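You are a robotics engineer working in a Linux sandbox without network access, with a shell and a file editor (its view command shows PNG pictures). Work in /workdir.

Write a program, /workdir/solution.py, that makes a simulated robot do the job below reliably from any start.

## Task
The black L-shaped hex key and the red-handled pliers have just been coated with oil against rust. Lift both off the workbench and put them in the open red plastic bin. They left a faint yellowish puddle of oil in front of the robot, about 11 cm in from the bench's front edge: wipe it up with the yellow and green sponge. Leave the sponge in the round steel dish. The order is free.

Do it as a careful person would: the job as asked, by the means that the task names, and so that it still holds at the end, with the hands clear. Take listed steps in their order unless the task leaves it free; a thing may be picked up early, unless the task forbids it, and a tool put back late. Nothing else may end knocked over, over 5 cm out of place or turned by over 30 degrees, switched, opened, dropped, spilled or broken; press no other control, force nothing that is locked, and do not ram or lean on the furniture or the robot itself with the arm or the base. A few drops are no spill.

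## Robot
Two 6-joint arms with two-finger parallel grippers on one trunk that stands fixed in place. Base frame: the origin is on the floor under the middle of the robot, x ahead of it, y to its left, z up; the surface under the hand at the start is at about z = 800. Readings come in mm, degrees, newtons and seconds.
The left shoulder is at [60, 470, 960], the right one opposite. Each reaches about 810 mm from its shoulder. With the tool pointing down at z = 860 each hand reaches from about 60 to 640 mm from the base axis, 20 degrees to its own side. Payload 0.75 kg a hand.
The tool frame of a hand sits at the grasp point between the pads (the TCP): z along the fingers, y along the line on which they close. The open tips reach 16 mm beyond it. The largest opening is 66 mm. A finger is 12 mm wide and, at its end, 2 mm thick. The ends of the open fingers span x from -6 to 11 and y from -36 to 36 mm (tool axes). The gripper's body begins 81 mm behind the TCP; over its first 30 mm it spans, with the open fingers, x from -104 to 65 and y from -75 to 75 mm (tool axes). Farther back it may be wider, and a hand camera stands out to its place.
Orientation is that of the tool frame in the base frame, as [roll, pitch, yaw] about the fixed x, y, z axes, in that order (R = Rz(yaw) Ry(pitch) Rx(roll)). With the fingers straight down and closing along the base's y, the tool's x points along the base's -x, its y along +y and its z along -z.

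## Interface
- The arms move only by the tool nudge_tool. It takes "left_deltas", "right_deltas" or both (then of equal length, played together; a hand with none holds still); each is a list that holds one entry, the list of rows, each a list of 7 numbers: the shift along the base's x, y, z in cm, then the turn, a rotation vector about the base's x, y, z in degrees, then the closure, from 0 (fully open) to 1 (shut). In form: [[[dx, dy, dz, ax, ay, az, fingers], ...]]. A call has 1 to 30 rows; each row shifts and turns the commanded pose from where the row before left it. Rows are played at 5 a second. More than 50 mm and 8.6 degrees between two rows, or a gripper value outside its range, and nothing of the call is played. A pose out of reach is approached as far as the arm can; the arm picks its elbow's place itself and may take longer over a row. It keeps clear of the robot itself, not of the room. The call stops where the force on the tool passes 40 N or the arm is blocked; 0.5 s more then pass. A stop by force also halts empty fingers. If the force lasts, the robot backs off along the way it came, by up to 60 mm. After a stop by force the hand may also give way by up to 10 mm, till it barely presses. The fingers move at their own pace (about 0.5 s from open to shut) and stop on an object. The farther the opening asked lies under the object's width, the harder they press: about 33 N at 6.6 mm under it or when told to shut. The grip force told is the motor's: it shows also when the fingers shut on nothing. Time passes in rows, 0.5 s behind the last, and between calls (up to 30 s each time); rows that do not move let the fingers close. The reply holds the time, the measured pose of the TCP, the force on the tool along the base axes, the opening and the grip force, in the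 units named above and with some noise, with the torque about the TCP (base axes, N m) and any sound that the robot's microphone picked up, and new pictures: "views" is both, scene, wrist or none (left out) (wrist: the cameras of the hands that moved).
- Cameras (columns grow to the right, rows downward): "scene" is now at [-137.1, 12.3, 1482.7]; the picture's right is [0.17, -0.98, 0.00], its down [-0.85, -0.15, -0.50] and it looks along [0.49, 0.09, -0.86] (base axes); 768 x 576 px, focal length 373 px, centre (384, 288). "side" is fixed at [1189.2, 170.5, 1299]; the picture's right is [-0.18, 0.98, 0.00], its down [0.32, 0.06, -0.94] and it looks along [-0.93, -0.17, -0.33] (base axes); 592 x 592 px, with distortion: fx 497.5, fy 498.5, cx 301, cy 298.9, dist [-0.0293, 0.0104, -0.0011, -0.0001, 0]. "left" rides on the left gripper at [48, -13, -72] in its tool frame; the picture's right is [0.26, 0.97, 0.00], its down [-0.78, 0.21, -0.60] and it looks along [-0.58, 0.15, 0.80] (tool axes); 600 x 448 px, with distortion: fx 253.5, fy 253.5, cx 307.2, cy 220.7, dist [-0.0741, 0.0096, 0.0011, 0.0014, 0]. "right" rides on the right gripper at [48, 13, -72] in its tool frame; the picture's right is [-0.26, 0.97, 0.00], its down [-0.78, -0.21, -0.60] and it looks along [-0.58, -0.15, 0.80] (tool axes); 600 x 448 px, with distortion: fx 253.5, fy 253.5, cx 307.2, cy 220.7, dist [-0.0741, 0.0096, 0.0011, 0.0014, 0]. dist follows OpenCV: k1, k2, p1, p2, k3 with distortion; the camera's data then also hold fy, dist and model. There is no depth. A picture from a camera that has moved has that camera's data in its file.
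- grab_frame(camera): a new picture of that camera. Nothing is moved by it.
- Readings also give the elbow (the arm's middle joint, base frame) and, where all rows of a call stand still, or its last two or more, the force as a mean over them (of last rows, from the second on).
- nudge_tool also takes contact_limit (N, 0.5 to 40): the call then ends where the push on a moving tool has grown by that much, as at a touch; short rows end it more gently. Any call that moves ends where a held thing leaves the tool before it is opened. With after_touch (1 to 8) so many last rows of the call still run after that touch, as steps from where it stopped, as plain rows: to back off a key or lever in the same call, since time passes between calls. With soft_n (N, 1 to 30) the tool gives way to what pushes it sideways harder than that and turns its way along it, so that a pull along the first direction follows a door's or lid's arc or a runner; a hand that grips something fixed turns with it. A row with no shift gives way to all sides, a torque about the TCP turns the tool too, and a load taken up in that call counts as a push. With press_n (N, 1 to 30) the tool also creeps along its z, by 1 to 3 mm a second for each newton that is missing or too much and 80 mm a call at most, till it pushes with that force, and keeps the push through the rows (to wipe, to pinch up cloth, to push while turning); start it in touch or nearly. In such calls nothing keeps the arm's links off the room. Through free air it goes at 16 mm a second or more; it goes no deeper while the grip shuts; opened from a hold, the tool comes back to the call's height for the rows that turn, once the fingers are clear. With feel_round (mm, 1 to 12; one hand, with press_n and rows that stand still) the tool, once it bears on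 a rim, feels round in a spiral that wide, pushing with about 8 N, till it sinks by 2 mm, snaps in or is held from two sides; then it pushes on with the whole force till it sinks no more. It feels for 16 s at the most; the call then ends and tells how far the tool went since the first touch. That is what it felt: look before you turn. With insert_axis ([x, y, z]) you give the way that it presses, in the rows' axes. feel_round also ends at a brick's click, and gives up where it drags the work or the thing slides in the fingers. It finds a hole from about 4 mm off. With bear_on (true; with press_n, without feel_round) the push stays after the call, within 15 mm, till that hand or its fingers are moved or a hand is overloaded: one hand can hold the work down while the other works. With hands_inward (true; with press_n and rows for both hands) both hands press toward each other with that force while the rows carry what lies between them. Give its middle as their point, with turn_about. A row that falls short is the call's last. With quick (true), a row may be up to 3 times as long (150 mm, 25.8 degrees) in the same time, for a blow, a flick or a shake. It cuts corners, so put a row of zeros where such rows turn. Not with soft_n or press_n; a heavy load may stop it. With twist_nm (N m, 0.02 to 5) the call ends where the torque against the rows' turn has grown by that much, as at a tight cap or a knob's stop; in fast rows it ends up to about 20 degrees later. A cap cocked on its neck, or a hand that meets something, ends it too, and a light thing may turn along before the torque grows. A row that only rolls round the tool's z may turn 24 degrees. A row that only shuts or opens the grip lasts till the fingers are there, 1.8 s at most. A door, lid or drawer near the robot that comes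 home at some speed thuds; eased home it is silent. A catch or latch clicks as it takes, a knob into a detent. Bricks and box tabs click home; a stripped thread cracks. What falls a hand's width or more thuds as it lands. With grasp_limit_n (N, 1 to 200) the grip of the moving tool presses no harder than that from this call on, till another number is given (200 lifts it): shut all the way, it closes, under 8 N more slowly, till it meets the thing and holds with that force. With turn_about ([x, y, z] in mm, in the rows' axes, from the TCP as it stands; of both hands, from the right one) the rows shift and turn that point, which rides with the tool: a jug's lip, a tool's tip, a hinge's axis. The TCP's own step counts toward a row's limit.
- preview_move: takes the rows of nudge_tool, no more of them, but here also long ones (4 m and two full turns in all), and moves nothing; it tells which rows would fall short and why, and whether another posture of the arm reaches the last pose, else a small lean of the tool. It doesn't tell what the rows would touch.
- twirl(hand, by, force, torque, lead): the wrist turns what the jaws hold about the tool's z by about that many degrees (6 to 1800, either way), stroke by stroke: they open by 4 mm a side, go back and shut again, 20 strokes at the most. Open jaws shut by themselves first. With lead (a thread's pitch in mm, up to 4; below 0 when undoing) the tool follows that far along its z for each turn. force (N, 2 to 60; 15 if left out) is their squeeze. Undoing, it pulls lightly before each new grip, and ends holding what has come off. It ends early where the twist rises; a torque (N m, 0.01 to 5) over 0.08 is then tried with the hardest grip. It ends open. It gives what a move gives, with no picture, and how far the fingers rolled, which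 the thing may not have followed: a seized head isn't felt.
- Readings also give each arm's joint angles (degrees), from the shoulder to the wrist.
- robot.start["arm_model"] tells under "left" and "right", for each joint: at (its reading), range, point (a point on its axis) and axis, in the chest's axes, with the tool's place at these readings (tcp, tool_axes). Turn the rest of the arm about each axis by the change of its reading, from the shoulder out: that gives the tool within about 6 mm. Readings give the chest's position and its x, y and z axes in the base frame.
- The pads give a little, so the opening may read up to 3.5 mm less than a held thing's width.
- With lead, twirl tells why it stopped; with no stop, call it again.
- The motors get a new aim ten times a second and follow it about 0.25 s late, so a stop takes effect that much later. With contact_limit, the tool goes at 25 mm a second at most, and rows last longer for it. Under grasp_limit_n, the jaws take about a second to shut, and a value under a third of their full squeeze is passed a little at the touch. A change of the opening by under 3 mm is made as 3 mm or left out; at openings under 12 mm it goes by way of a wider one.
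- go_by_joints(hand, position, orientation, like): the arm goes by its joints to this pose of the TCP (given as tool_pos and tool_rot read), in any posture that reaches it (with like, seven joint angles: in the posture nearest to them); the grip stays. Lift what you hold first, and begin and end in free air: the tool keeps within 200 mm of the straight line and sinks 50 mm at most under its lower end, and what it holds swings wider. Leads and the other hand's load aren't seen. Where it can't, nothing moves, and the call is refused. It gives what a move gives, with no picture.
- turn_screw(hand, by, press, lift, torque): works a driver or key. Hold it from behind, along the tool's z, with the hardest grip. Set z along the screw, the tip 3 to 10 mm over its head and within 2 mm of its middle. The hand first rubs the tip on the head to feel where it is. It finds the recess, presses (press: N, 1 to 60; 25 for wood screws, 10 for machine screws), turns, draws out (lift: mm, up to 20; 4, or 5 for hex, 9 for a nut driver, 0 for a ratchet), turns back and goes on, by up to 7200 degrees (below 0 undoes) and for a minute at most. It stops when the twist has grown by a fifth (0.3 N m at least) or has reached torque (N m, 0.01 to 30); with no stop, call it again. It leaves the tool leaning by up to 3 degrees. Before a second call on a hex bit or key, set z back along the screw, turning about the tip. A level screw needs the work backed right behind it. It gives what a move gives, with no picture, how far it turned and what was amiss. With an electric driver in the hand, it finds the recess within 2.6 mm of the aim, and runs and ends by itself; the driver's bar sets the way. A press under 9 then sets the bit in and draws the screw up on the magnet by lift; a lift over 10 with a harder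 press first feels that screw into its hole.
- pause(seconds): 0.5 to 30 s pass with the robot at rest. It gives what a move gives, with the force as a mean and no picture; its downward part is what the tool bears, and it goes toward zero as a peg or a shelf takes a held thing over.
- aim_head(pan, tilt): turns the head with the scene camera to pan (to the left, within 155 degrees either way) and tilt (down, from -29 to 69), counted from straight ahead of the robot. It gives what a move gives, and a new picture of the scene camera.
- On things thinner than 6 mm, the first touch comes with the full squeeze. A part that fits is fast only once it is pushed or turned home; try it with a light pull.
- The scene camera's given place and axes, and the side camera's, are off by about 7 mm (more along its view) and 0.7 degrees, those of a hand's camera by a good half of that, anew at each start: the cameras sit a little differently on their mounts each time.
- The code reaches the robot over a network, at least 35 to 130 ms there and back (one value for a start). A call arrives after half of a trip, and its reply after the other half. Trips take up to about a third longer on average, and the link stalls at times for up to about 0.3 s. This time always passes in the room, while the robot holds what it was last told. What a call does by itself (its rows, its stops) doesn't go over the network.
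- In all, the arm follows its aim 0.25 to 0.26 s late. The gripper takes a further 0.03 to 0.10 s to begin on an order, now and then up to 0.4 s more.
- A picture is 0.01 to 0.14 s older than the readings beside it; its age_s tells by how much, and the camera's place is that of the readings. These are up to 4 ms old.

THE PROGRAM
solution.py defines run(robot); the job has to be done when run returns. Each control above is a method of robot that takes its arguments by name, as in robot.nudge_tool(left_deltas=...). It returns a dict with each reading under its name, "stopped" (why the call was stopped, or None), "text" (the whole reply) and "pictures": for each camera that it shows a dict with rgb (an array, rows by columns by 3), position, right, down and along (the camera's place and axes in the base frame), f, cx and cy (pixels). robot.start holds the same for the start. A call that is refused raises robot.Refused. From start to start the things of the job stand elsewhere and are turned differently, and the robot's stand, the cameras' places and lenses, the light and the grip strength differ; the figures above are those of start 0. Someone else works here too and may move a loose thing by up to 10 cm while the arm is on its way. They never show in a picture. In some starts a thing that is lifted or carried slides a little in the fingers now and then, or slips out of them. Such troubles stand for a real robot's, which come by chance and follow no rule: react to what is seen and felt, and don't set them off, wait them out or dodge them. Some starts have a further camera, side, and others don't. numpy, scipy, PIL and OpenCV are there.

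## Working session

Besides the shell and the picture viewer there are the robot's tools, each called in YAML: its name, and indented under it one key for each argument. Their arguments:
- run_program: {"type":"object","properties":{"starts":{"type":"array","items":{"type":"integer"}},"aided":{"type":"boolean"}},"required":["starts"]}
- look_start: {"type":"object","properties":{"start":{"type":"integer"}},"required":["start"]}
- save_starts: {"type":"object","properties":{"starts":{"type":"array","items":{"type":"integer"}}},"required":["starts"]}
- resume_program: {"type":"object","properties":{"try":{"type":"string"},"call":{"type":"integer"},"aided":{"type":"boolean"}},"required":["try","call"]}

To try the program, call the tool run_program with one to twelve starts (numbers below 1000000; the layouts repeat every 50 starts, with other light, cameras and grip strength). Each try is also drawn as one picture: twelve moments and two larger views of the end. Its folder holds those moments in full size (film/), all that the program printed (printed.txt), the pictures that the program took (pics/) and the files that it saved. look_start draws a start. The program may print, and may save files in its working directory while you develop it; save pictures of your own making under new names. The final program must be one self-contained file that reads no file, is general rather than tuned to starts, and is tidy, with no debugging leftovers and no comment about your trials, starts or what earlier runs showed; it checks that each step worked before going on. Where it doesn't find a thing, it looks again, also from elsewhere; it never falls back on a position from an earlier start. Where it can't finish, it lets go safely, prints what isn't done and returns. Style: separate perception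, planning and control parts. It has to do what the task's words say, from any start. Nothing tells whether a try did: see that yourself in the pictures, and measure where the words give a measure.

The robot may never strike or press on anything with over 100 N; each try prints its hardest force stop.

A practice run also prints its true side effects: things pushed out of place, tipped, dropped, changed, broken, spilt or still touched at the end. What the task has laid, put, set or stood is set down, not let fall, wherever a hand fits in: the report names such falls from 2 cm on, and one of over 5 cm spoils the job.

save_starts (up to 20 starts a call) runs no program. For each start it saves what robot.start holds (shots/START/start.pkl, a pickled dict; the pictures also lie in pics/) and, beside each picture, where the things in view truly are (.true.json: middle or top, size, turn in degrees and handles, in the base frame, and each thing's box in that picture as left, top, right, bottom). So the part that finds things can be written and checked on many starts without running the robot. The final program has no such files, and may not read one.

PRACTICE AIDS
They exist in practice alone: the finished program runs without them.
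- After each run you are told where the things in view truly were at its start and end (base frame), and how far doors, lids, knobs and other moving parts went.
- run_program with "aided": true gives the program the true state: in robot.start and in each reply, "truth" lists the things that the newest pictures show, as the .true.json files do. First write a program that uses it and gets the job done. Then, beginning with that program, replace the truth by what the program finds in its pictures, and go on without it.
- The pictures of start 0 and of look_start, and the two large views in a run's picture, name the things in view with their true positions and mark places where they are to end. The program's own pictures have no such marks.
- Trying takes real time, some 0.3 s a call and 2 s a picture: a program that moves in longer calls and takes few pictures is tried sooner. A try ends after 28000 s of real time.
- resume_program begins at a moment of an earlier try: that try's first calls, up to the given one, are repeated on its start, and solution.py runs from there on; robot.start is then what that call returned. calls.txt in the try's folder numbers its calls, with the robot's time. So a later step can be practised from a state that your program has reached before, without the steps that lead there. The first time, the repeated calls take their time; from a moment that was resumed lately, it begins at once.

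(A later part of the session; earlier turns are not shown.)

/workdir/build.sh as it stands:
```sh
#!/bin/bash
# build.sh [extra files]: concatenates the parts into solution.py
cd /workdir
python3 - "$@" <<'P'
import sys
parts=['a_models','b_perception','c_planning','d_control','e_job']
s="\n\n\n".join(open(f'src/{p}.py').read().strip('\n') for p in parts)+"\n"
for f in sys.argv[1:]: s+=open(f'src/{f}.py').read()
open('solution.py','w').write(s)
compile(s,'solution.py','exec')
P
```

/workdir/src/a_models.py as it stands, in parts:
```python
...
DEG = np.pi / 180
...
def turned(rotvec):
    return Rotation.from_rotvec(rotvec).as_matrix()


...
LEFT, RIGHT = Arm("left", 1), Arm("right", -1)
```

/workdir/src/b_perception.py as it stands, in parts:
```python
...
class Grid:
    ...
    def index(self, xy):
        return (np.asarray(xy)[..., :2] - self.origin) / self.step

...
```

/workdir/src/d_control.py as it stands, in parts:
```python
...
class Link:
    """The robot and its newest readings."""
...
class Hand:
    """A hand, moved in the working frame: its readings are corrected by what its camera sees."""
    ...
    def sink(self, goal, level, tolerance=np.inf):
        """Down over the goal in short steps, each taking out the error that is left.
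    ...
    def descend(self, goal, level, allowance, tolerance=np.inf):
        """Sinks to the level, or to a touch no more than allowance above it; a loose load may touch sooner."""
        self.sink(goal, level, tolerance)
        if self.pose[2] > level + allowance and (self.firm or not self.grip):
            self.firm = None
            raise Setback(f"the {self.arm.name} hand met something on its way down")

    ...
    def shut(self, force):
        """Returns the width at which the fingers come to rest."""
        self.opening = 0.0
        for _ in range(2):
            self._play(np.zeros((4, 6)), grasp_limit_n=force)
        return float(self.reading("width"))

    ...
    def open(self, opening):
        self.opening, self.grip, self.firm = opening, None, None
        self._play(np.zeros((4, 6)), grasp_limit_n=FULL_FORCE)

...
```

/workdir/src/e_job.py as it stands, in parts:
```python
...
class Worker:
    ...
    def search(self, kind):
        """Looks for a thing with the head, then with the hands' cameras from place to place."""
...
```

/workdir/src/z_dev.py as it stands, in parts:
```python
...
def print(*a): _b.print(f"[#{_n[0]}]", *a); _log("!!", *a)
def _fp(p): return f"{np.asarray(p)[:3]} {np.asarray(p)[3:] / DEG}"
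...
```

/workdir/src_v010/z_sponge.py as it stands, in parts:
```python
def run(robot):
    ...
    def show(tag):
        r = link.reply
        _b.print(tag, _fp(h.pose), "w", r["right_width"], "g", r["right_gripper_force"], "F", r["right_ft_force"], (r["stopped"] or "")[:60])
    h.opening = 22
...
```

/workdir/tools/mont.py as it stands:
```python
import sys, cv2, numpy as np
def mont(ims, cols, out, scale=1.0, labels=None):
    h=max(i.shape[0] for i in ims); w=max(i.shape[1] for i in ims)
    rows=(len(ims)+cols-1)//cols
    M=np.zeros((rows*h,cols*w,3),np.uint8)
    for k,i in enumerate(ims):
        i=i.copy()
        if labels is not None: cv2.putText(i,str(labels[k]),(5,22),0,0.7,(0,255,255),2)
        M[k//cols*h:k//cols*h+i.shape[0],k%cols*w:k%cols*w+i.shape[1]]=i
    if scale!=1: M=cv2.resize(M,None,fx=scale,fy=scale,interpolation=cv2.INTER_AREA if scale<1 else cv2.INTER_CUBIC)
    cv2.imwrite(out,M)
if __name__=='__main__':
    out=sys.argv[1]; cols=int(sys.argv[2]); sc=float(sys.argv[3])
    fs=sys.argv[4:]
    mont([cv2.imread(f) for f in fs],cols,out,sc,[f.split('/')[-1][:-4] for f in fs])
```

View /workdir/view/m.png

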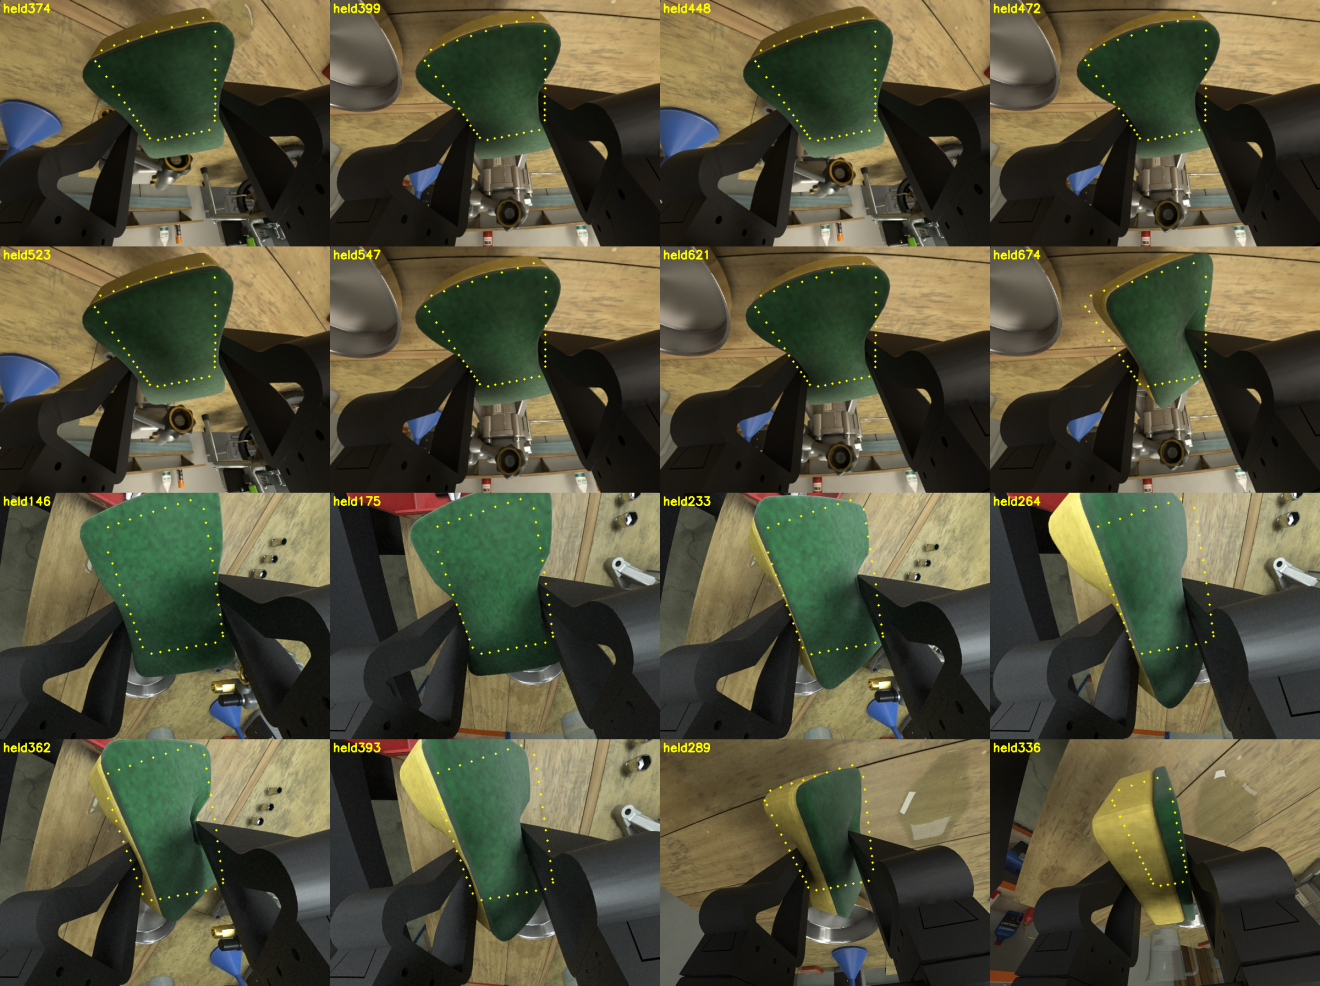

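```bash
cd /workdir; cat > tools/entries.py <<'E'
import sys,re
for run in sys.argv[1:]:
    L=open(f'runs/{run}/log.txt').read().splitlines()
    for i,l in enumerate(L):
        if "'grasp_limit_n': 7" in l and "'grasp_limit_n': 7" not in L[i-1]:
            j=max(k for k in range(i) if L[k].startswith('TAKE'))
            if 'open 54' in L[j]: continue
            print('==',run,L[j][24:],'W',re.search(r'w ([\d.]+) g ([\d.]+)',L[i+1]).groups())
            k=max(k for k in range(i) if 'look ' in L[k])
            tr=[x.split('->')[1] for x in L[j:i] if 'track sponge' in x]
            print('   ',*tr)
            print('   ',L[k-1][:10],L[k][17:])
            for x in L[k+2:i]:
                if 'err' in x: print('       ',x.strip()[5:])
                else: print('   ',x.strip()[:5],x[x.index('->'):],end='' if 'grasp' not in x else '\n')
E
python3 tools/entries.py 018_start2 018_start3 018_start12 018_start10 | cut -c1-230
```

```text
== 018_start2  0) turn 0 lean 0 roll 0 open 66 cost 0.2 [ 378.4 -258.   809. ] [35.9  0.   0. ] W ('44.9', '4.6')
     sponge0(378.6,-258.1,36.0,1 m0.79 v0.83)  sponge0(377.3,-256.9,36.9,1 m0.96 v1.00)  sponge0(377.3,-257.0,36.8,1 m0.96 v1.00)  sponge0(377.2,-257.4,37.0,1 m0.96 v1.00)
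        #269 t rue shift [12.9  9.6 -0.7] twist [ 4.1  2.  -2.1] pose [ 376.4 -258.2  846.6] [36.5 -0.5  0. ] offs [array([ 6.8,  1.6, -8.1])]
    #270  -> w 66.0 g 0.0 F [0.8, 2.5, 6.5]          [ 377.9 -258.4  836. ] [37.  0.  0.] err [0.6 1.2 0.5] [ 0.1 -0.1  0. ]
    #271  -> w 66.0 g 0.1 F [2.6, 2.7, 4.2]          [ 377.9 -258.4  836. ] [37.  0.  0.] err [ 0.2  0.3 -1.5] [ 0.1  0.1 -0.1]
    #272  -> w 66.0 g 0.1 F [1.5, 0.5, 5.4]          [ 377.9 -258.4  824. ] [37.  0.  0.] err [-0.  -0.   2.1] [ 0.1  0.2 -0.2]
    #273  -> w 56.8 g 0.8 F [-4.9, -3.1, 3.1]  
    #274  -> w 66.0 g 0.1 F [2.2, 1.1, 4.1]  
    #275  -> w 66.0 g 1.1 F [2.5, 3.1, 7.8]          [ 377.1 -259.8  815.4] [37.   0.1 -0.1] err [1.3 1.1 2.7] [-0.   0.2 -0.2]
    #276  -> w 66.0 g 0.5 F [0.3, 4.3, 9.0]          [ 377.1 -259.8  815.4] [37.   0.1 -0.1] err [0.  0.8 0.5] [-0.2  0.2 -0.1]
    #277  -> w 66.0 g 0.4 F [1.1, 3.1, 8.8]          [ 377.1 -259.8  808. ] [37.   0.1 -0.1] err [-0.4  1.   0.9] [-0.1  0.3 -0.1]
== 018_start3  0) turn 180 lean 16 roll 0 open 66 cost 4.5 [ 408.2 -347.4  809. ] [282.8  15.6   3.5] W ('53.1', '4.6')
     sponge0(408.2,-347.1,103.7,1 m0.79 v0.98)  sponge0(407.8,-345.7,102.5,1 m0.93 v1.00)  sponge0(408.6,-345.0,103.4,1 m0.93 v1.00)  sponge0(408.8,-344.6,103.7,1 m0.93 v1.00)
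        #128 t rue shift [ 6.2 -5.3 -0.7] twist [-2.8  0.1  1.7] pose [ 407.3 -343.8  846.1] [-76.   15.5   4. ] offs [array([-2.7, -1.4,  1.5])]
    #129  -> w 66.0 g 0.1 F [2.6, 1.2, 7.4]          [ 407.6 -344.9  836. ] [-76.3  15.5   3.8] err [ 0.8  0.  -1.1] [ 0.1 -0.1  0.2]
    #130  -> w 66.0 g 0.0 F [3.7, -0.2, 6.9]          [ 407.6 -344.9  824. ] [-76.3  15.5   3.8] err [ 0.4 -0.8  2. ] [-0.3 -0.2 -0.3]
    #131  -> w 56.3 g 2.1 F [6.7, 0.2, 5.8]  
    #132  -> w 66.0 g 0.0 F [-2.7, -0.6, 3.8]  
    #133  -> w 66.0 g 0.2 F [3.3, 1.1, 7.8]          [ 406.8 -344.6  815.2] [-76.7  15.8   3.6] err [-0.  -0.2  2.1] [ 0.2 -0.1  0. ]
    #134  -> w 66.0 g 0.0 F [4.2, 0.3, 7.3]          [ 406.8 -344.6  808. ] [-76.7  15.8   3.6] err [ 0.2 -0.2  0.1] [ 0.1 -0.1  0.1]
== 018_start3  0) turn 180 lean 16 roll 0 open 66 cost 4.6 [ 458.6 -135.6  809. ] [276.3  15.9   1.7] W ('47.1', '4.7')
     sponge0(458.2,-136.0,94.1,1 m0.84 v0.87)  sponge0(458.1,-133.7,95.1,1 m0.93 v1.00)  sponge0(459.2,-135.5,94.5,1 m0.95 v1.00)  sponge0(459.5,-135.8,94.2,1 m0.95 v1.00)
        #214 t alse shift [10.8 -1.6 -3.4] twist [-2.4  0.3  0.7] pose [ 458.2 -136.2  846.2] [-85.4  15.9   1.1] offs [array([-2.7, -1.4,  1.5])]
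    #215  -> w 65.7 g 0.1 F [1.8, -0.6, 4.9]          [ 458.2 -135.9  836. ] [-85.8  16.    1.2] err [-0.2  0.1  1.1] [-0.1 -0.2  0.1]
    #216  -> w 65.7 g 0.1 F [3.3, 1.4, 7.7]          [ 458.2 -135.9  824. ] [-85.8  16.    1.2] err [1.5 1.5 1. ] [-0.1  0.1 -0.3]
    #217  -> w 58.0 g 0.7 F [-3.0, -2.1, 6.0]  
    #218  -> w 66.0 g 0.0 F [-4.3, -2.7, -0.3]  
    #219  -> w 66.0 g 0.0 F [3.3, 2.9, 8.7]          [ 459.1 -134.7  815.7] [-85.7  16.1   1.1] err [1.7 0.8 1.2] [ 0.1  0.2 -0.3]
    #220  -> w 66.0 g 0.1 F [5.7, 3.2, 8.6]          [ 459.1 -134.7  808. ] [-85.7  16.1   1.1] err [ 2.2 -0.2  1.4] [ 0.1  0.3 -0.5]
== 018_start3  0) turn 180 lean 16 roll 0 open 66 cost 4.5 [ 480.4 -118.5  809. ] [285.2  15.4   4.2] W ('46.4', '4.6')
     sponge0(472.4,-126.0,104.9,1 m0.87 v0.98)  sponge0(472.6,-123.7,104.2,1 m0.93 v1.00)  sponge0(472.2,-124.6,103.9,1 m0.94 v1.00)  sponge0(471.2,-123.5,104.6,1 m0.96 v1.00)
        #340 t rue shift [ 8.5  1.2 -3.7] twist [-3.4 -0.5  1.5] pose [ 471.  -122.2  844.8] [-75.6  14.7   4.1] offs [array([-2.7, -1.4,  1.5])]
    #341  -> w 65.8 g 0.0 F [5.3, 3.6, 6.1]          [ 470.  -123.8  836. ] [-75.4  15.5   4. ] err [-1.   0.9  0.3] [ 0.6 -0.3  0.1]
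    #342  -> w 65.8 g 0.1 F [-0.4, -0.6, 4.4]          [ 470.  -123.8  835.8] [-75.4  15.5   4. ] err [ 0.2 -0.8 -0.6] [-0.2 -0.1  0.1]
    #343  -> w 65.9 g 0.5 F [4.3, 3.4, 5.9]          [ 470.  -123.8  824. ] [-75.4  15.5   4. ] err [ 0.9 -0.2  2.4] [-0.   0.1 -0.1]
    #344  -> w 58.2 g 1.0 F [-6.4, -3.2, 2.9]  
    #345  -> w 66.0 g 0.2 F [2.5, 2.1, 4.7]  
    #346  -> w 66.0 g 0.2 F [4.2, 2.5, 7.6]          [ 470.6 -124.6  815.6] [-75.5  15.5   3.8] err [0.7 1.4 4.5] [ 0.1  0.5 -0.2]
    #347  -> w 66.0 g 0.1 F [5.0, 2.3, 7.2]          [ 470.6 -124.6  815.6] [-75.5  15.5   3.8] err [ 1.  -0.3  0.6] [ 0.3  0.2 -0.2]
    #348  -> w 66.0 g 0.0 F [4.3, 2.1, 8.4]          [ 470.6 -124.6  808. ] [-75.5  15.5   3.8] err [1.9 0.6 1.8] [-0.3  0.3 -0.4]
== 018_start12  0) turn 180 lean -8 roll 0 open 66 cost 2.0 [ 335.5 -207.2  809. ] [365.2   0.7  -8. ] W ('25.2', '4.6')
     sponge0(335.3,-206.9,185.5,1 m0.85 v0.91)  sponge0(333.1,-206.7,185.0,1 m0.93 v1.00)  sponge0(332.6,-206.8,185.1,1 m0.92 v1.00)  sponge0(332.2,-203.6,184.9,1 m0.89 v1.00)
        #220 t rue shift [-10.5   3.6   4.3] twist [-0.6 -0.4  6.5] pose [ 331.7 -205.4  847.6] [ 5.4  0.6 -6.9] offs [array([ 0.8, -1.2, -1.4])]
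    #221  -> w 66.0 g 0.0 F [2.8, 1.6, 7.0]          [ 332.3 -204.9  836. ] [ 4.9  0.7 -8. ] err [-0.2  0.4  1.4] [0.  0.2 0.2]
    #222  -> w 66.0 g 0.1 F [2.4, 2.2, 7.8]          [ 332.3 -204.9  824. ] [ 4.9  0.7 -8. ] err [-0.1  0.4  1. ] [ 0.   0.1 -0.2]
    #223  -> w 57.8 g 1.2 F [1.6, 1.1, 7.4]  
    #224  -> w 66.0 g 0.1 F [-0.5, -2.5, 5.6]  
    #225  -> w 66.0 g 0.0 F [1.6, 1.5, 8.3]          [ 332.4 -205.   815.4] [ 4.9  0.6 -8.5] err [1.1 0.4 2.1] [ 0.2  0.  -0.1]
    #226  -> w 66.0 g 0.4 F [3.3, 0.1, 9.1]          [ 332.4 -205.   808. ] [ 4.9  0.6 -8.5] err [ 0.1 -1.3  0.2] [0.2 0.1 0.1]
== 018_start10  0) turn 180 lean -16 roll 0 open 66 cost 3.8 [ 320.5 -193.9  809. ] [333.3  -7.2 -14.3] W ('51.5', '4.6')
     sponge0(321.0,-193.6,153.4,1 m0.88 v0.73)  sponge0(319.5,-192.3,153.1,1 m0.98 v0.71)  sponge0(319.1,-192.1,153.0,1 m0.97 v0.91)  sponge0(319.2,-192.8,152.7,1 m0.95 v0.96)
        #211 t rue shift [12.8 -3.4 -1.2] twist [-2.6 -0.2  4. ] pose [ 319.4 -193.1  844.8] [-26.9  -7.5 -14.4] offs [array([-4.3,  2.3,  7.7])]
    #212  -> w 65.9 g 0.1 F [1.0, 1.4, 7.1]          [ 318.6 -194.   836. ] [-27.3  -7.3 -14.2] err [0.2 0.  0.8] [ 0.3 -0.1 -0.2]
    #213  -> w 65.9 g 0.1 F [1.0, 1.7, 6.3]          [ 318.6 -194.   824. ] [-27.3  -7.3 -14.2] err [ 0.2  0.6 -0.4] [-0.1 -0.3  0. ]
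    #214  -> w 57.9 g 1.8 F [0.0, -1.1, 4.1]  
    #215  -> w 65.9 g 0.2 F [-1.3, -2.8, 3.2]  
    #216  -> w 65.9 g 0.1 F [-0.1, 2.5, 6.2]          [ 318.3 -194.8  814.4] [-27.5  -7.6 -14. ] err [0.5 0.9 1.4] [0.1 0.1 0.1]
    #217  -> w 65.9 g 0.1 F [1.6, 2.2, 5.8]          [ 318.3 -194.8  808. ] [-27.5  -7.6 -14. ] err [0.3 0.  0.4] [-0.1  0.1 -0.2]
== 018_start10  0) turn 180 lean -16 roll 0 open 66 cost 3.8 [440.4 -40.7 809. ] [ 30.    8.  -13.9] W ('48.6', '5.2')
     sponge0(439.9,-39.2,-145.1,1 m0.81 v0.96)  sponge0(437.7,-38.9,-146.3,1 m0.98 v0.84)  sponge0(437.8,-38.9,-145.0,1 m0.94 v0.92)  sponge0(437.3,-42.4,-143.4,1 m0.89 v0.97)
        #286 t rue shift [ 9.2 -4.2 -5.7] twist [-0.7 -1.4  5.7] pose [436.8 -41.9 845.5] [ 36.4  10.5 -13.5] offs [array([-4.3,  2.3,  7.7])]
    #287  -> w 65.9 g 0.0 F [-9.0, -10.2, 1.7]          [438.  -43.4 836. ] [ 36.6   9.5 -12.8] err [-2.7 -1.  -2. ] [0.2 0.1 0.5]
    #288  -> w 65.9 g 0.1 F [-12.9, -16.4, 0.4]          [438.  -43.4 833.5] [ 36.6   9.5 -12.8] err [-0.2 -1.3 -1.7] [-0.1 -0.3  0.2]
    #289  -> w 65.9 g 0.2 F [-0.5, 0.2, 5.4]          [438.  -43.4 824. ] [ 36.6   9.5 -12.8] err [2.2 1.8 4.6] [ 0.1  0.4 -0.4]
    #290  -> w 65.9 g 0.0 F [1.7, 1.6, 4.6]          [438.  -43.4 824. ] [ 36.6   9.5 -12.8] err [1.3 0.6 0.4] [ 0.1  0.1 -0.2]
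    #291  -> w 58.2 g 0.7 F [2.6, 3.3, 5.5]  
    #292  -> w 65.9 g 0.1 F [0.1, -0.8, 2.5]  
    #293  -> w 65.9 g 0.0 F [-1.7, -1.7, 4.9]          [437.6 -44.4 813.8] [ 36.7   9.5 -12.6] err [0.5 0.2 2.1] [0. 0. 0.]
    #294  -> w 65.9 g 0.1 F [1.4, 2.4, 5.2]          [437.6 -44.4 808. ] [ 36.7   9.5 -12.6] err [0.8 0.6 0.8] [ 0.   0.2 -0.1]
```

```bash
cd /workdir; sed -n 216,232p runs/018_start12/calls.txt | cut -c1-420; cat src/z_grip.py; ls runs/018_start12/pics | tr '\n' ' ' | cut -c1-3000
```

```text
216 292.9 s nudge_tool
217 293.7 s nudge_tool
218 295.3 s nudge_tool
219 296.4 s nudge_tool
220 297.2 s nudge_tool
221 298.7 s nudge_tool
222 299.7 s nudge_tool
223 301.7 s nudge_tool
224 303.3 s nudge_tool
225 304.3 s nudge_tool
226 305.3 s nudge_tool
227 309.7 s nudge_tool
228 311.1 s nudge_tool
229 312.7 s nudge_tool
230 313.5 s nudge_tool
231 314.5 s nudge_tool
232 315.5 s nudge_tool


def run(robot):
    w = Worker(robot); w.map_bench()
    h = w.hands[RIGHT]; ims = []
    for k, x in enumerate((-14, -24, -34, -44, -4)):
        thing = w.things[PLIERS]
        grip = min((Grip(PLIERS, 1, replace(PLIERS_HOLDS[0], point=(x, 0)), t, 0, 0, 66) for t in (0, np.pi)), key=lambda g: abs(wrap(g.pose(thing)[3] - 40 * DEG)))
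        h.opening = 66; w.travel(h, grip.pose(thing), 880); thing = w.look_closely(h, PLIERS, np.inf)
        h.sink(grip.pose(thing), 833); thing = w.look_closely(h, PLIERS, np.inf); goal = grip.pose(thing)
        h.sink(goal, 822, 1.5); h.sink(goal, 800)
        h.opening = 0; h._play(np.zeros((6, 6)), grasp_limit_n=7); line = [f"x{x}", "w%.1f g%.1f" % h._feel()]
        for lift in (818, 830):
            h.lift(lift); h._play(np.zeros((10, 6))); v = h.look(w.reference)
            t = [t for t in w.link.reply["truth"] if t["name"] == "pliers"]
            line.append(f"z{h.pose[2]:.0f} w%.1f g%.1f " % h._feel() + (f"tilt {t[0]['tilt']} {t[0]['foot_top_z']} mid {t[0]['centre'][2]} handle {t[0].get('handles', [[0, 0, 0]])[0][2]}" if t else ""))
        ims.append(v.rgb[..., ::-1])
        h.sink(goal, 802); h.opening = 66; h._play(np.zeros((4, 6)), grasp_limit_n=200)
        _b.print(" | ".join(line))
    cv2.imwrite("com.png", np.hstack(ims)[::2, ::2])
000_left.json 000_left.png 000_right.json 000_right.png 000_scene.json 000_scene.png 000_side.json 000_side.png 004_scene.json 004_scene.png 005_scene.json 005_scene.png 006_scene.json 006_scene.png 009_scene.json 009_scene.png 010_left.json 010_left.png 021_left.json 021_left.png 024_left.json 024_left.png 047_scene.json 047_scene.png 048_left.json 048_left.png 065_scene.json 065_scene.png 080_left.json 080_left.png 085_scene.json 085_scene.png 086_right.json 086_right.png 091_right.json 091_right.png 094_right.json 094_right.png 117_scene.json 117_scene.png 119_scene.json 119_scene.png 120_right.json 120_right.png 124_right.json 124_right.png 128_right.json 128_right.png 147_scene.json 147_scene.png 148_right.json 148_right.png 159_scene.json 159_scene.png 177_scene.json 177_scene.png 178_left.json 178_left.png 187_left.json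 187_left.png 190_left.json 190_left.png 210_scene.json 210_scene.png 211_left.json 211_left.png 226_scene.json 226_scene.png 236_left.json 236_left.png 239_scene.json 239_scene.png 240_scene.json 240_scene.png 241_scene.json 241_scene.png 243_scene.json 243_scene.png 244_right.json 244_right.png 248_right.json 248_right.png 251_right.json 251_right.png 262_right.json 262_right.png 267_right.json 267_right.png 274_scene.json 274_scene.png 276_scene.json 276_scene.png 277_right.json 277_right.png 280_right.json 280_right.png 283_right.json 283_right.png 305_scene.json 305_scene.png 306_right.json 306_right.png 310_scene.json 310_scene.png 335_scene.json 335_scene.png 336_right.json 336_right.png 343_scene.json 343_scene.png 347_right.json 347_right.png 352_right.json 352_right.png 355_right.json 355_right.png 358_scene.json 358_scene.png 359_scene.json 359_scene.png 360_scene.json 360_scene.png 362_scene.json 362_scene.png 363_right.json 363_right.png 365_right.json 365_right.png 369_right.json 369_right.png 391_scene.json 391_scene.png 392_right.json 392_right.png 400_scene.json 400_scene.png 420_scene.json 420_scene.png 422_scene.json 422_scene.png 423_right.json 423_right.png 429_scene.json 429_scene.png 433_right.json 433_right.png 438_right.json 438_right.png 441_right.json 441_right.png 444_scene.json 444_scene.png 445_scene.json 445_scene.png 446_scene.json 446_scene.png 
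```

```bash
cd /workdir; grep -n "#220 \|#221 \|#227 \|#228 " runs/018_start12/log.txt | cut -c1-150; cat > src/z_entry.py <<'E'


def run(robot):
    link = Link(robot); h = Hand(link, RIGHT); ims = []
    h.shift = np.array([-10.5, 3.6, 4.3]); h.twist = turned(np.array([-0.6, -0.4, 6.5]) * DEG)
    goal = np.r_[332.3, -204.9, 809, np.array([4.9, 0.7, -8]) * DEG]
    def show(tag):
        r = robot.grab_frame(camera="right"); r2 = link.reply
        t = [t for t in r.get("truth", []) if t["name"] == "sponge"]
        _b.print(tag, _fp(h.pose), "w", r2["right_width"], "g", r2["right_gripper_force"], {k: v for k, v in t[0].items() if k in ("centre", "tilt", "yaw", "size")} if t else "")
        im = r["pictures"]["right"]["rgb"][..., ::-1].copy(); cv2.putText(im, tag, (5, 25), 0, 0.8, (0, 255, 255), 2); ims.append(im)
    show("start")
    h.descend(goal, 837, 6, 1.2); show("837")
    h.descend(goal, 825, 8); show("825")
    h.open(58); show("pinch")
    h.open(66); show("open")
    c = h.pose
    h.sink(c, 816); show("816")
    h.sink(c, 809); show("809")
    h.open(56); show("56")
    h.shut(7); show("shut")
    cv2.imwrite("entry.png", np.vstack([np.hstack(ims[i:i + 3]) for i in (0, 3, 6)]))
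E
./build.sh z_dev z_entry
```

```text
482:    #220 t297 right 1 rows [0. 0. 0.] {'views': 'wrist'} -> w 66.0 g 0.0 F [-1.8, -1.8, 4.6]  
485:    #221 t299 right 2 rows [  0.3   0.6 -11.6]  -> w 66.0 g 0.0 F [2.8, 1.6, 7.0]  
495:    #227 t310 right 4 rows [0. 0. 0.] {'grasp_limit_n': 7} -> w 25.2 g 4.8 F [-3.0, -3.0, 4.5]  
496:    #228 t311 right 4 rows [0. 0. 0.] {'grasp_limit_n': 7} -> w 25.2 g 4.6 F [-2.6, -2.7, 5.0]  
```

resume_program:
  try: "018_start12"
  call: 220
  aided: true

```text
start 12: the program ran to its end; ended at 311 s after 19 calls; force stops 0; side effects: sponge is still touched; sponge was laid on the spill, not wiped over it; picture: runs/019_start12/film.png
truly, at the start (base frame, mm): hex key middle [509.0, 100.0, 805.0], turned 64.0 degrees; parts bin middle [300.0, 151.0, 862.0], turned 6.0 degrees; pliers middle [406.0, -78.0, 808.0], turned -173.0 degrees; sponge middle [345.0, -206.0, 816.0]; steel parts dish middle [490.0, -250.0, 821.0], turned -90.0 degrees; new pump inlet nut middle [611.0, -107.0, 937.0], turned to -0.0 degrees (shut 0.0, open 360.0)
truly, at the end (base frame, mm): hex key middle [289.0, 190.0, 809.0], turned 124.0 degrees; parts bin middle [299.0, 154.0, 862.0], turned 6.0 degrees; pliers middle [307.0, 165.0, 819.0], turned 96.0 degrees; sponge middle [344.0, -205.0, 816.0]; steel parts dish middle [490.0, -250.0, 821.0], turned -90.0 degrees; new pump inlet nut middle [611.0, -107.0, 937.0], turned to -0.0 degrees (shut 0.0, open 360.0); socket middle [619.0, 22.0, 813.0], turned -55.0 degrees; new pump soap barb middle [703.0, -184.0, 880.0], slid to 0.0 (shut 0.0, open 0.0); new pump middle [700.0, -100.0, 876.0], turned 110.0 degrees; socket middle [615.0, 58.0, 813.0], turned -75.0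 degrees; right washer wheel middle [635.0, 437.0, 953.0], turned to 0.0 degrees (shut 0.0, open 360.0); socket middle [619.0, 94.0, 813.0], turned -95.0 degrees; socket middle [615.0, 130.0, 813.0], turned -115.0 degrees
truly, parts that move: new pump inlet nut turns from 0 (shut) to 360 (open) degrees: -0 at the start, -0 to -0 on the way, -0 at the end; right washer wheel turns from 0 (shut) to 360 (open) degrees: 0 at the start, 0 to 0 on the way, 0 at the end; new pump soap barb slides from 0 (shut) to 0 (open) mm: 0 at the start, 0 to 0 on the way, 0 at the end
start [ 331.7 -205.2  847.6] [ 5.4  0.6 -6.8] w 66.0 g 0.2 {'centre': [345.0, -206.0, 816.0]}
837 [ 332.2 -204.2  837.2] [ 4.9  0.8 -7.7] w 66.0 g 0.0 {'centre': [345.0, -206.0, 816.0]}
825 [ 332.3 -205.4  825.3] [ 4.9  0.8 -8.1] w 66.0 g 0.1 {'centre': [345.0, -207.0, 817.0]}
pinch [ 332.4 -205.4  823.9] [ 4.9  0.6 -8.5] w 56.4 g 1.4 {'centre': [345.0, -207.0, 816.0]}
open [ 331.3 -205.   822.9] [ 4.9  0.8 -8.2] w 65.6 g 0.3 {'centre': [345.0, -205.0, 816.0]}
816 [ 331.7 -206.   813.1] [ 4.9  0.5 -8.2] w 65.6 g 0.1 {'centre': [345.0, -205.0, 816.0]}
809 [ 331.2 -205.6  809.5] [ 4.8  0.8 -8.3] w 65.6 g 0.1 {'centre': [345.0, -205.0, 816.0]}
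56 [ 330.3 -205.1  808. ] [ 5.2  0.8 -8.3] w 54.7 g 3.9 {'centre': [344.0, -205.0, 816.0]}
shut [ 330.2 -205.6  807.6] [ 5.2  0.7 -8.3] w 52.0 g 4.6 {'centre': [344.0, -205.0, 816.0]}
```

View /workdir/runs/019_start12/entry.png

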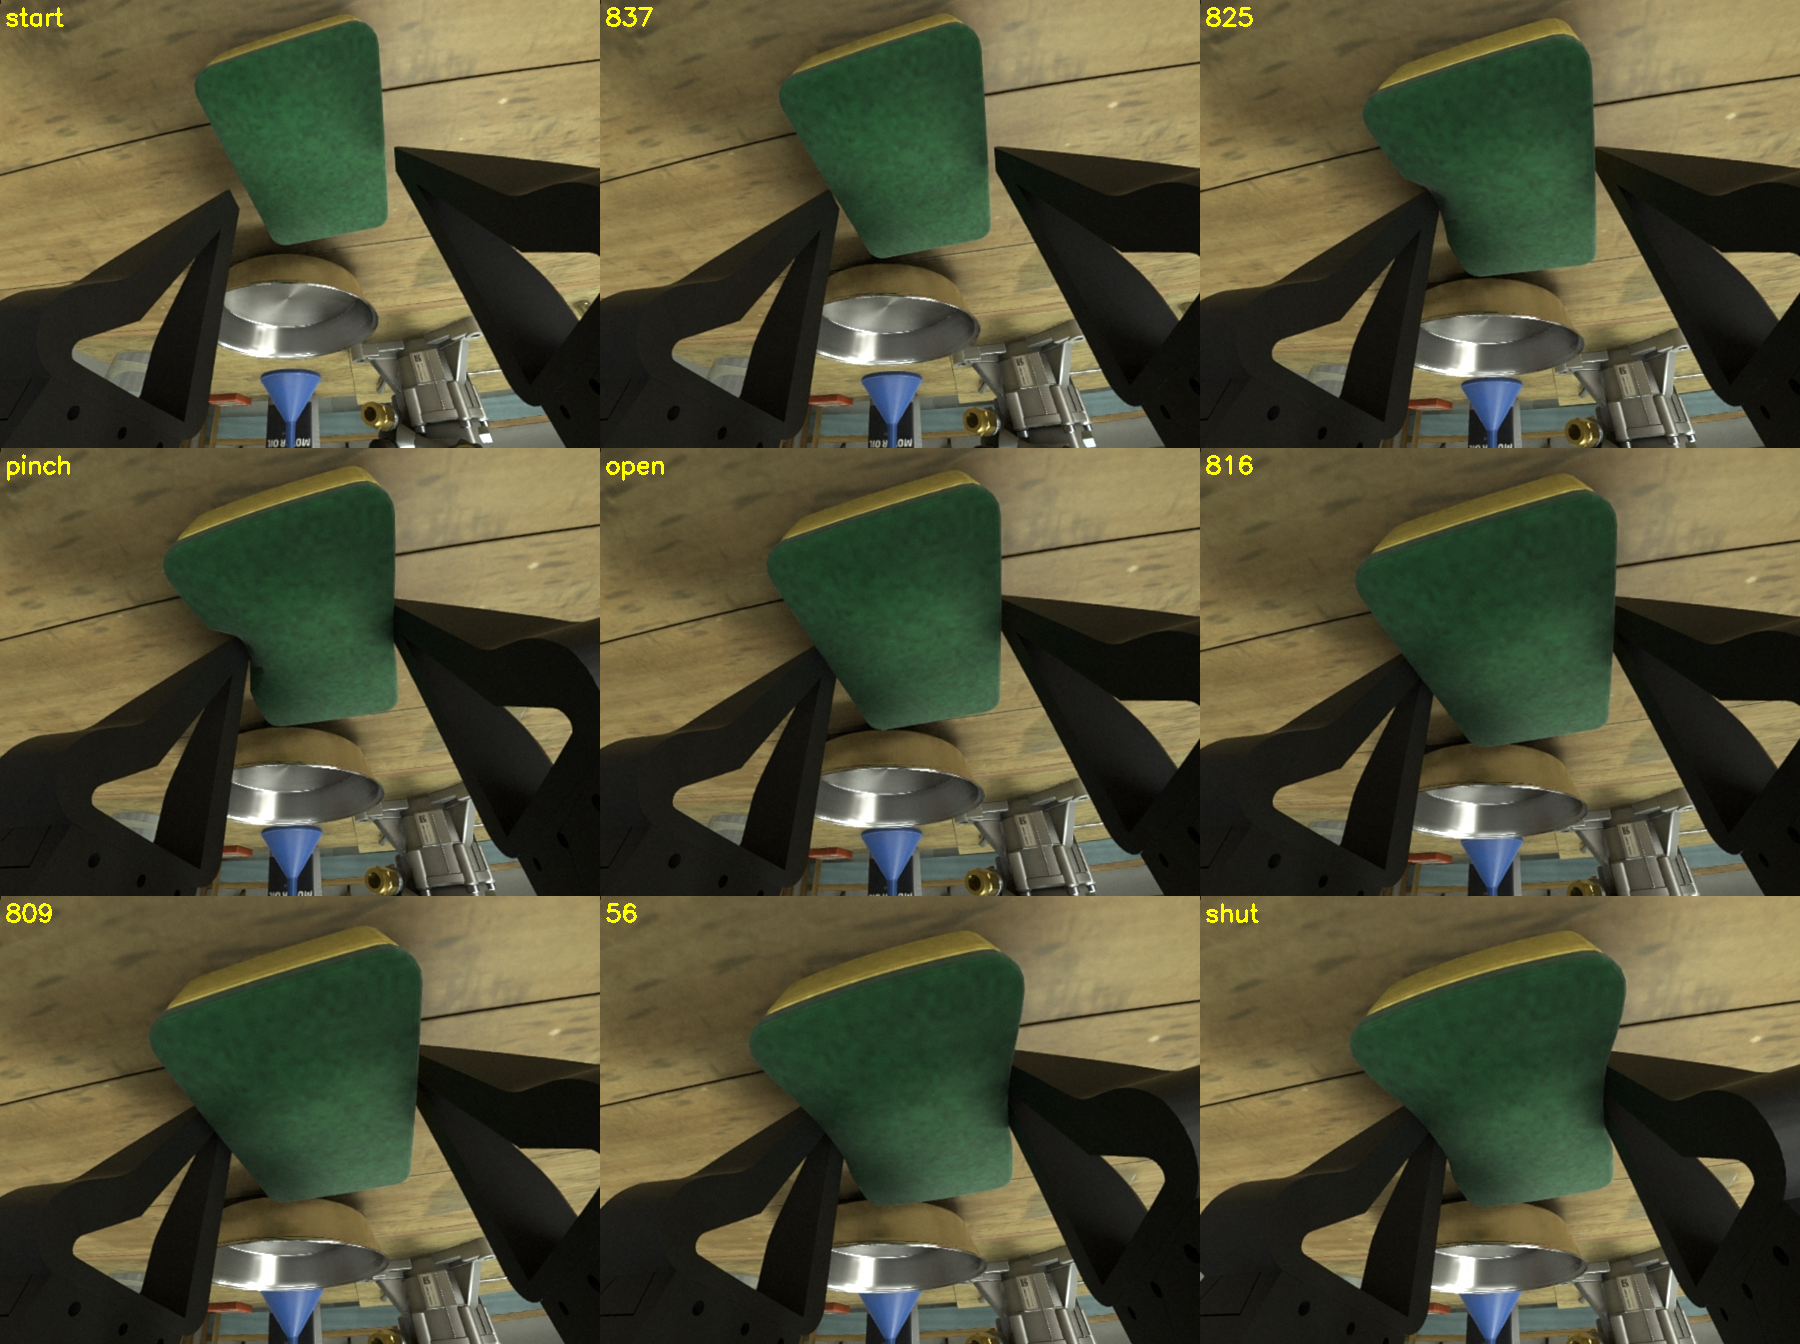

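```bash
cd /workdir; awk '/#382 /{f=1} f' runs/018_start3/log.txt | grep -v "track \(bin\|dish\)\|^      goal" | sed 's/ offs .*//' | cut -c1-170 | sed -n '14,125p' | grep -v "^    #.*rows \[.*\]  ->"; ls runs/018_start3/pics | grep right.png | tail -32 | tr '\n' ' '
```

```text
    #393 t518 right 1 rows [0. 0. 0.] {'views': 'wrist'} -> w 27.6 g 6.2 F [22.1, 15.7, 3.6]  
  look right ok=False shift [11.5  0.8  2.2] twist [-2.9 -1.3 -0.4] pose [ 477.5 -118.   972.9] [-74.4  14.4   3. ]
  survey #405 moved=False 
  RELEASE sponge z 812.6 load low 803 high 836
    #409 t535 right 4 rows [0. 0. 0.] {'grasp_limit_n': 200.0} -> w 65.9 g 0.6 F [1.2, 0.7, -0.2]  
    #410 t536 right 1 rows [0. 0. 0.] {'views': 'wrist'} -> w 65.9 g 0.4 F [0.8, 1.8, -1.2]  
  look right ok=False shift [11.5  0.8  2.2] twist [-2.9 -1.3 -0.4] pose [ 483.1 -117.7  812.8] [-75.1  16.    3.7]
  sponge area 92539
    #416 t542 right 1 rows [0. 0. 0.] {'views': 'wrist'} -> w 65.9 g 0.2 F [0.8, 0.8, -9.0]  
  look right ok=False shift [11.5  0.8  2.2] twist [-2.9 -1.3 -0.4] pose [ 484.2 -116.1  839.7] [-74.8  16.3   3.6]
  sponge area 88541
    #417 t545 right 4 rows [0. 0. 0.] {'grasp_limit_n': 200.0} -> w 13.5 g 29.7 F [-1.2, 0.6, -8.1]  
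    #418 t546 right 4 rows [0. 0. 0.] {'grasp_limit_n': 200.0} -> w 13.5 g 29.7 F [1.2, 1.1, -7.1]  
    #423 t552 right 4 rows [0. 0. 0.] {'grasp_limit_n': 200.0} -> w 66.0 g 0.6 F [-8.5, -3.5, 2.6]  
    #424 t553 right 1 rows [0. 0. 0.] {'views': 'wrist'} -> w 66.0 g 0.2 F [-8.6, -3.2, 2.3]  
  look right ok=False shift [11.5  0.8  2.2] twist [-2.9 -1.3 -0.4] pose [ 482.8 -118.2  818.6] [-74.8  16.1   3.9]
  sponge area 79547
    #429 t558 right 1 rows [0. 0. 0.] {'views': 'wrist'} -> w 66.0 g 0.6 F [5.8, 4.1, -8.5]  
  look right ok=False shift [11.5  0.8  2.2] twist [-2.9 -1.3 -0.4] pose [ 484.6 -118.1  839.6] [-74.6  16.3   3.4]
  sponge area 78260
    #430 t561 right 4 rows [0. 0. 0.] {'grasp_limit_n': 200.0} -> w 14.2 g 30.1 F [15.4, 9.8, 0.6]  
    #431 t562 right 4 rows [0. 0. 0.] {'grasp_limit_n': 200.0} -> w 14.2 g 29.4 F [15.6, 10.4, -4.2]  
    #436 t569 right 4 rows [0. 0. 0.] {'grasp_limit_n': 200.0} -> w 65.8 g 0.6 F [9.8, 7.4, 1.6]  
    #437 t570 right 1 rows [0. 0. 0.] {'views': 'wrist'} -> w 65.8 g 0.6 F [9.9, 5.6, 1.6]  
  look right ok=False shift [11.5  0.8  2.2] twist [-2.9 -1.3 -0.4] pose [ 480.6 -116.8  819.4] [-74.9  16.2   3.9]
  sponge area 77952
    #442 t575 right 1 rows [0. 0. 0.] {'views': 'wrist'} -> w 65.8 g 0.4 F [18.4, 11.2, -3.7]  
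  look right ok=False shift [11.5  0.8  2.2] twist [-2.9 -1.3 -0.4] pose [ 483.4 -115.   843.9] [-74.8  16.6   3.3]
  sponge area 76740
    #443 t578 right 4 rows [0. 0. 0.] {'grasp_limit_n': 200.0} -> w 14.4 g 31.4 F [8.1, 4.8, 0.2]  
    #444 t579 right 4 rows [0. 0. 0.] {'grasp_limit_n': 200.0} -> w 14.4 g 30.5 F [7.3, 4.7, -0.1]  
    #448 t584 right 4 rows [0. 0. 0.] {'grasp_limit_n': 200.0} -> w 66.0 g 0.1 F [-6.7, -4.8, 4.3]  
TAKE right sponge at (0, 0) turn 180 lean 16 roll 0 open 66 cost 4.5 [ 482.9 -118.   809. ] [284.9  15.5   4.1]
  track sponge0(482.9,-118.0,104.9,1 m1.00 v1.00) -> None
  survey #457 moved=True bin(381.8,83.0,269.9,1 m0.96 v1.00) dish(550.3,-306.0,-4.3,1 m0.73 v1.00)
!! Looking again: something on the bench has moved.
SEARCH sponge
  survey #460 moved=False 
    #462 t605 left 1 rows [0. 0. 0.] {'views': 'wrist'} -> w 66.0 g 0.1 F [-10.5, 13.9, -5.7]  
  look left ok=True shift [8.3 4.  3.8] twist [ 0.8 -1.  -0.1] pose [355.2 126.7 987.7] [-50.2   0.9  -0.7]
    #464 t608 left 1 rows [0. 0. 0.] {'views': 'wrist'} -> w 66.0 g 0.1 F [-13.5, 9.6, -3.9]  
  look left ok=True shift [11.   4.1  3.6] twist [ 0.9 -0.9  0.2] pose [509.8 145.2 988.2] [-35.7  -3.3  -4.8]
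    #466 t611 left 1 rows [0. 0. 0.] {'views': 'wrist'} -> w 66.0 g 0.0 F [7.9, -7.2, -2.0]  
  look left ok=True shift [10.5  4.2  3.8] twist [ 0.8 -0.8  0. ] pose [464.6 134.5 975.2] [-39.8   0.8   1.1]
    #469 t618 right 1 rows [0. 0. 0.] {'views': 'wrist'} -> w 66.0 g 0.1 F [-17.4, -14.9, -8.5]  
  look right ok=True shift [10.5 -2.9  3.6] twist [-2.  -2.5  0.1] pose [ 434.3 -168.6  992.9] [39.5  0.8 -1.6]
    #471 t622 right 1 rows [0. 0. 0.] {'views': 'wrist'} -> w 66.0 g 0.1 F [12.2, 13.7, 2.9]  
  look right ok=False shift [10.5 -2.9  3.6] twist [-2.  -2.5  0.1] pose [ 304.8 -138.   976.3] [54.  -1.2  1.2]
    #474 t627 right 1 rows [0. 0. 0.] {'views': 'wrist'} -> w 66.0 g 0.2 F [-15.3, -2.5, -7.2]  
  look right ok=True shift [ 8.8 -5.3  4.5] twist [-3.3 -1.5  0.1] pose [ 446.8 -388.8 1008.1] [12.  -1.  -1.3]
    #476 t630 right 1 rows [0. 0. 0.] {'views': 'wrist'} -> w 66.0 g 0.1 F [14.0, 2.7, 2.0]  
  look right ok=True shift [ 9.5 -8.9  5.2] twist [-2.6 -1.3  0. ] pose [ 258.8 -405.   991.9] [20.   0.4  0.5]
    #479 t635 left 1 rows [0. 0. 0.] {'views': 'wrist'} -> w 66.0 g 0.1 F [-0.1, -1.2, 4.4]  
320_right.png 329_right.png 334_right.png 342_right.png 348_right.png 366_right.png 371_right.png 375_right.png 398_right.png 429_right.png 446_right.png 452_right.png 460_right.png 465_right.png 474_right.png 479_right.png 507_right.png 509_right.png 512_right.png 514_right.png 530_right.png 533_right.png 536_right.png 538_right.png 554_right.png 557_right.png 560_right.png 562_right.png 578_right.png 580_right.png 583_right.png 585_right.png 
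```

```bash
cd /workdir; python3 tools/mont.py view/m.png 4 0.6 $(for n in 334 342 348 366 371 375 398 429 446 452 460 465 474 479 507 585; do echo runs/018_start3/pics/${n}_right.png; done)
```

```text
(no output)
```

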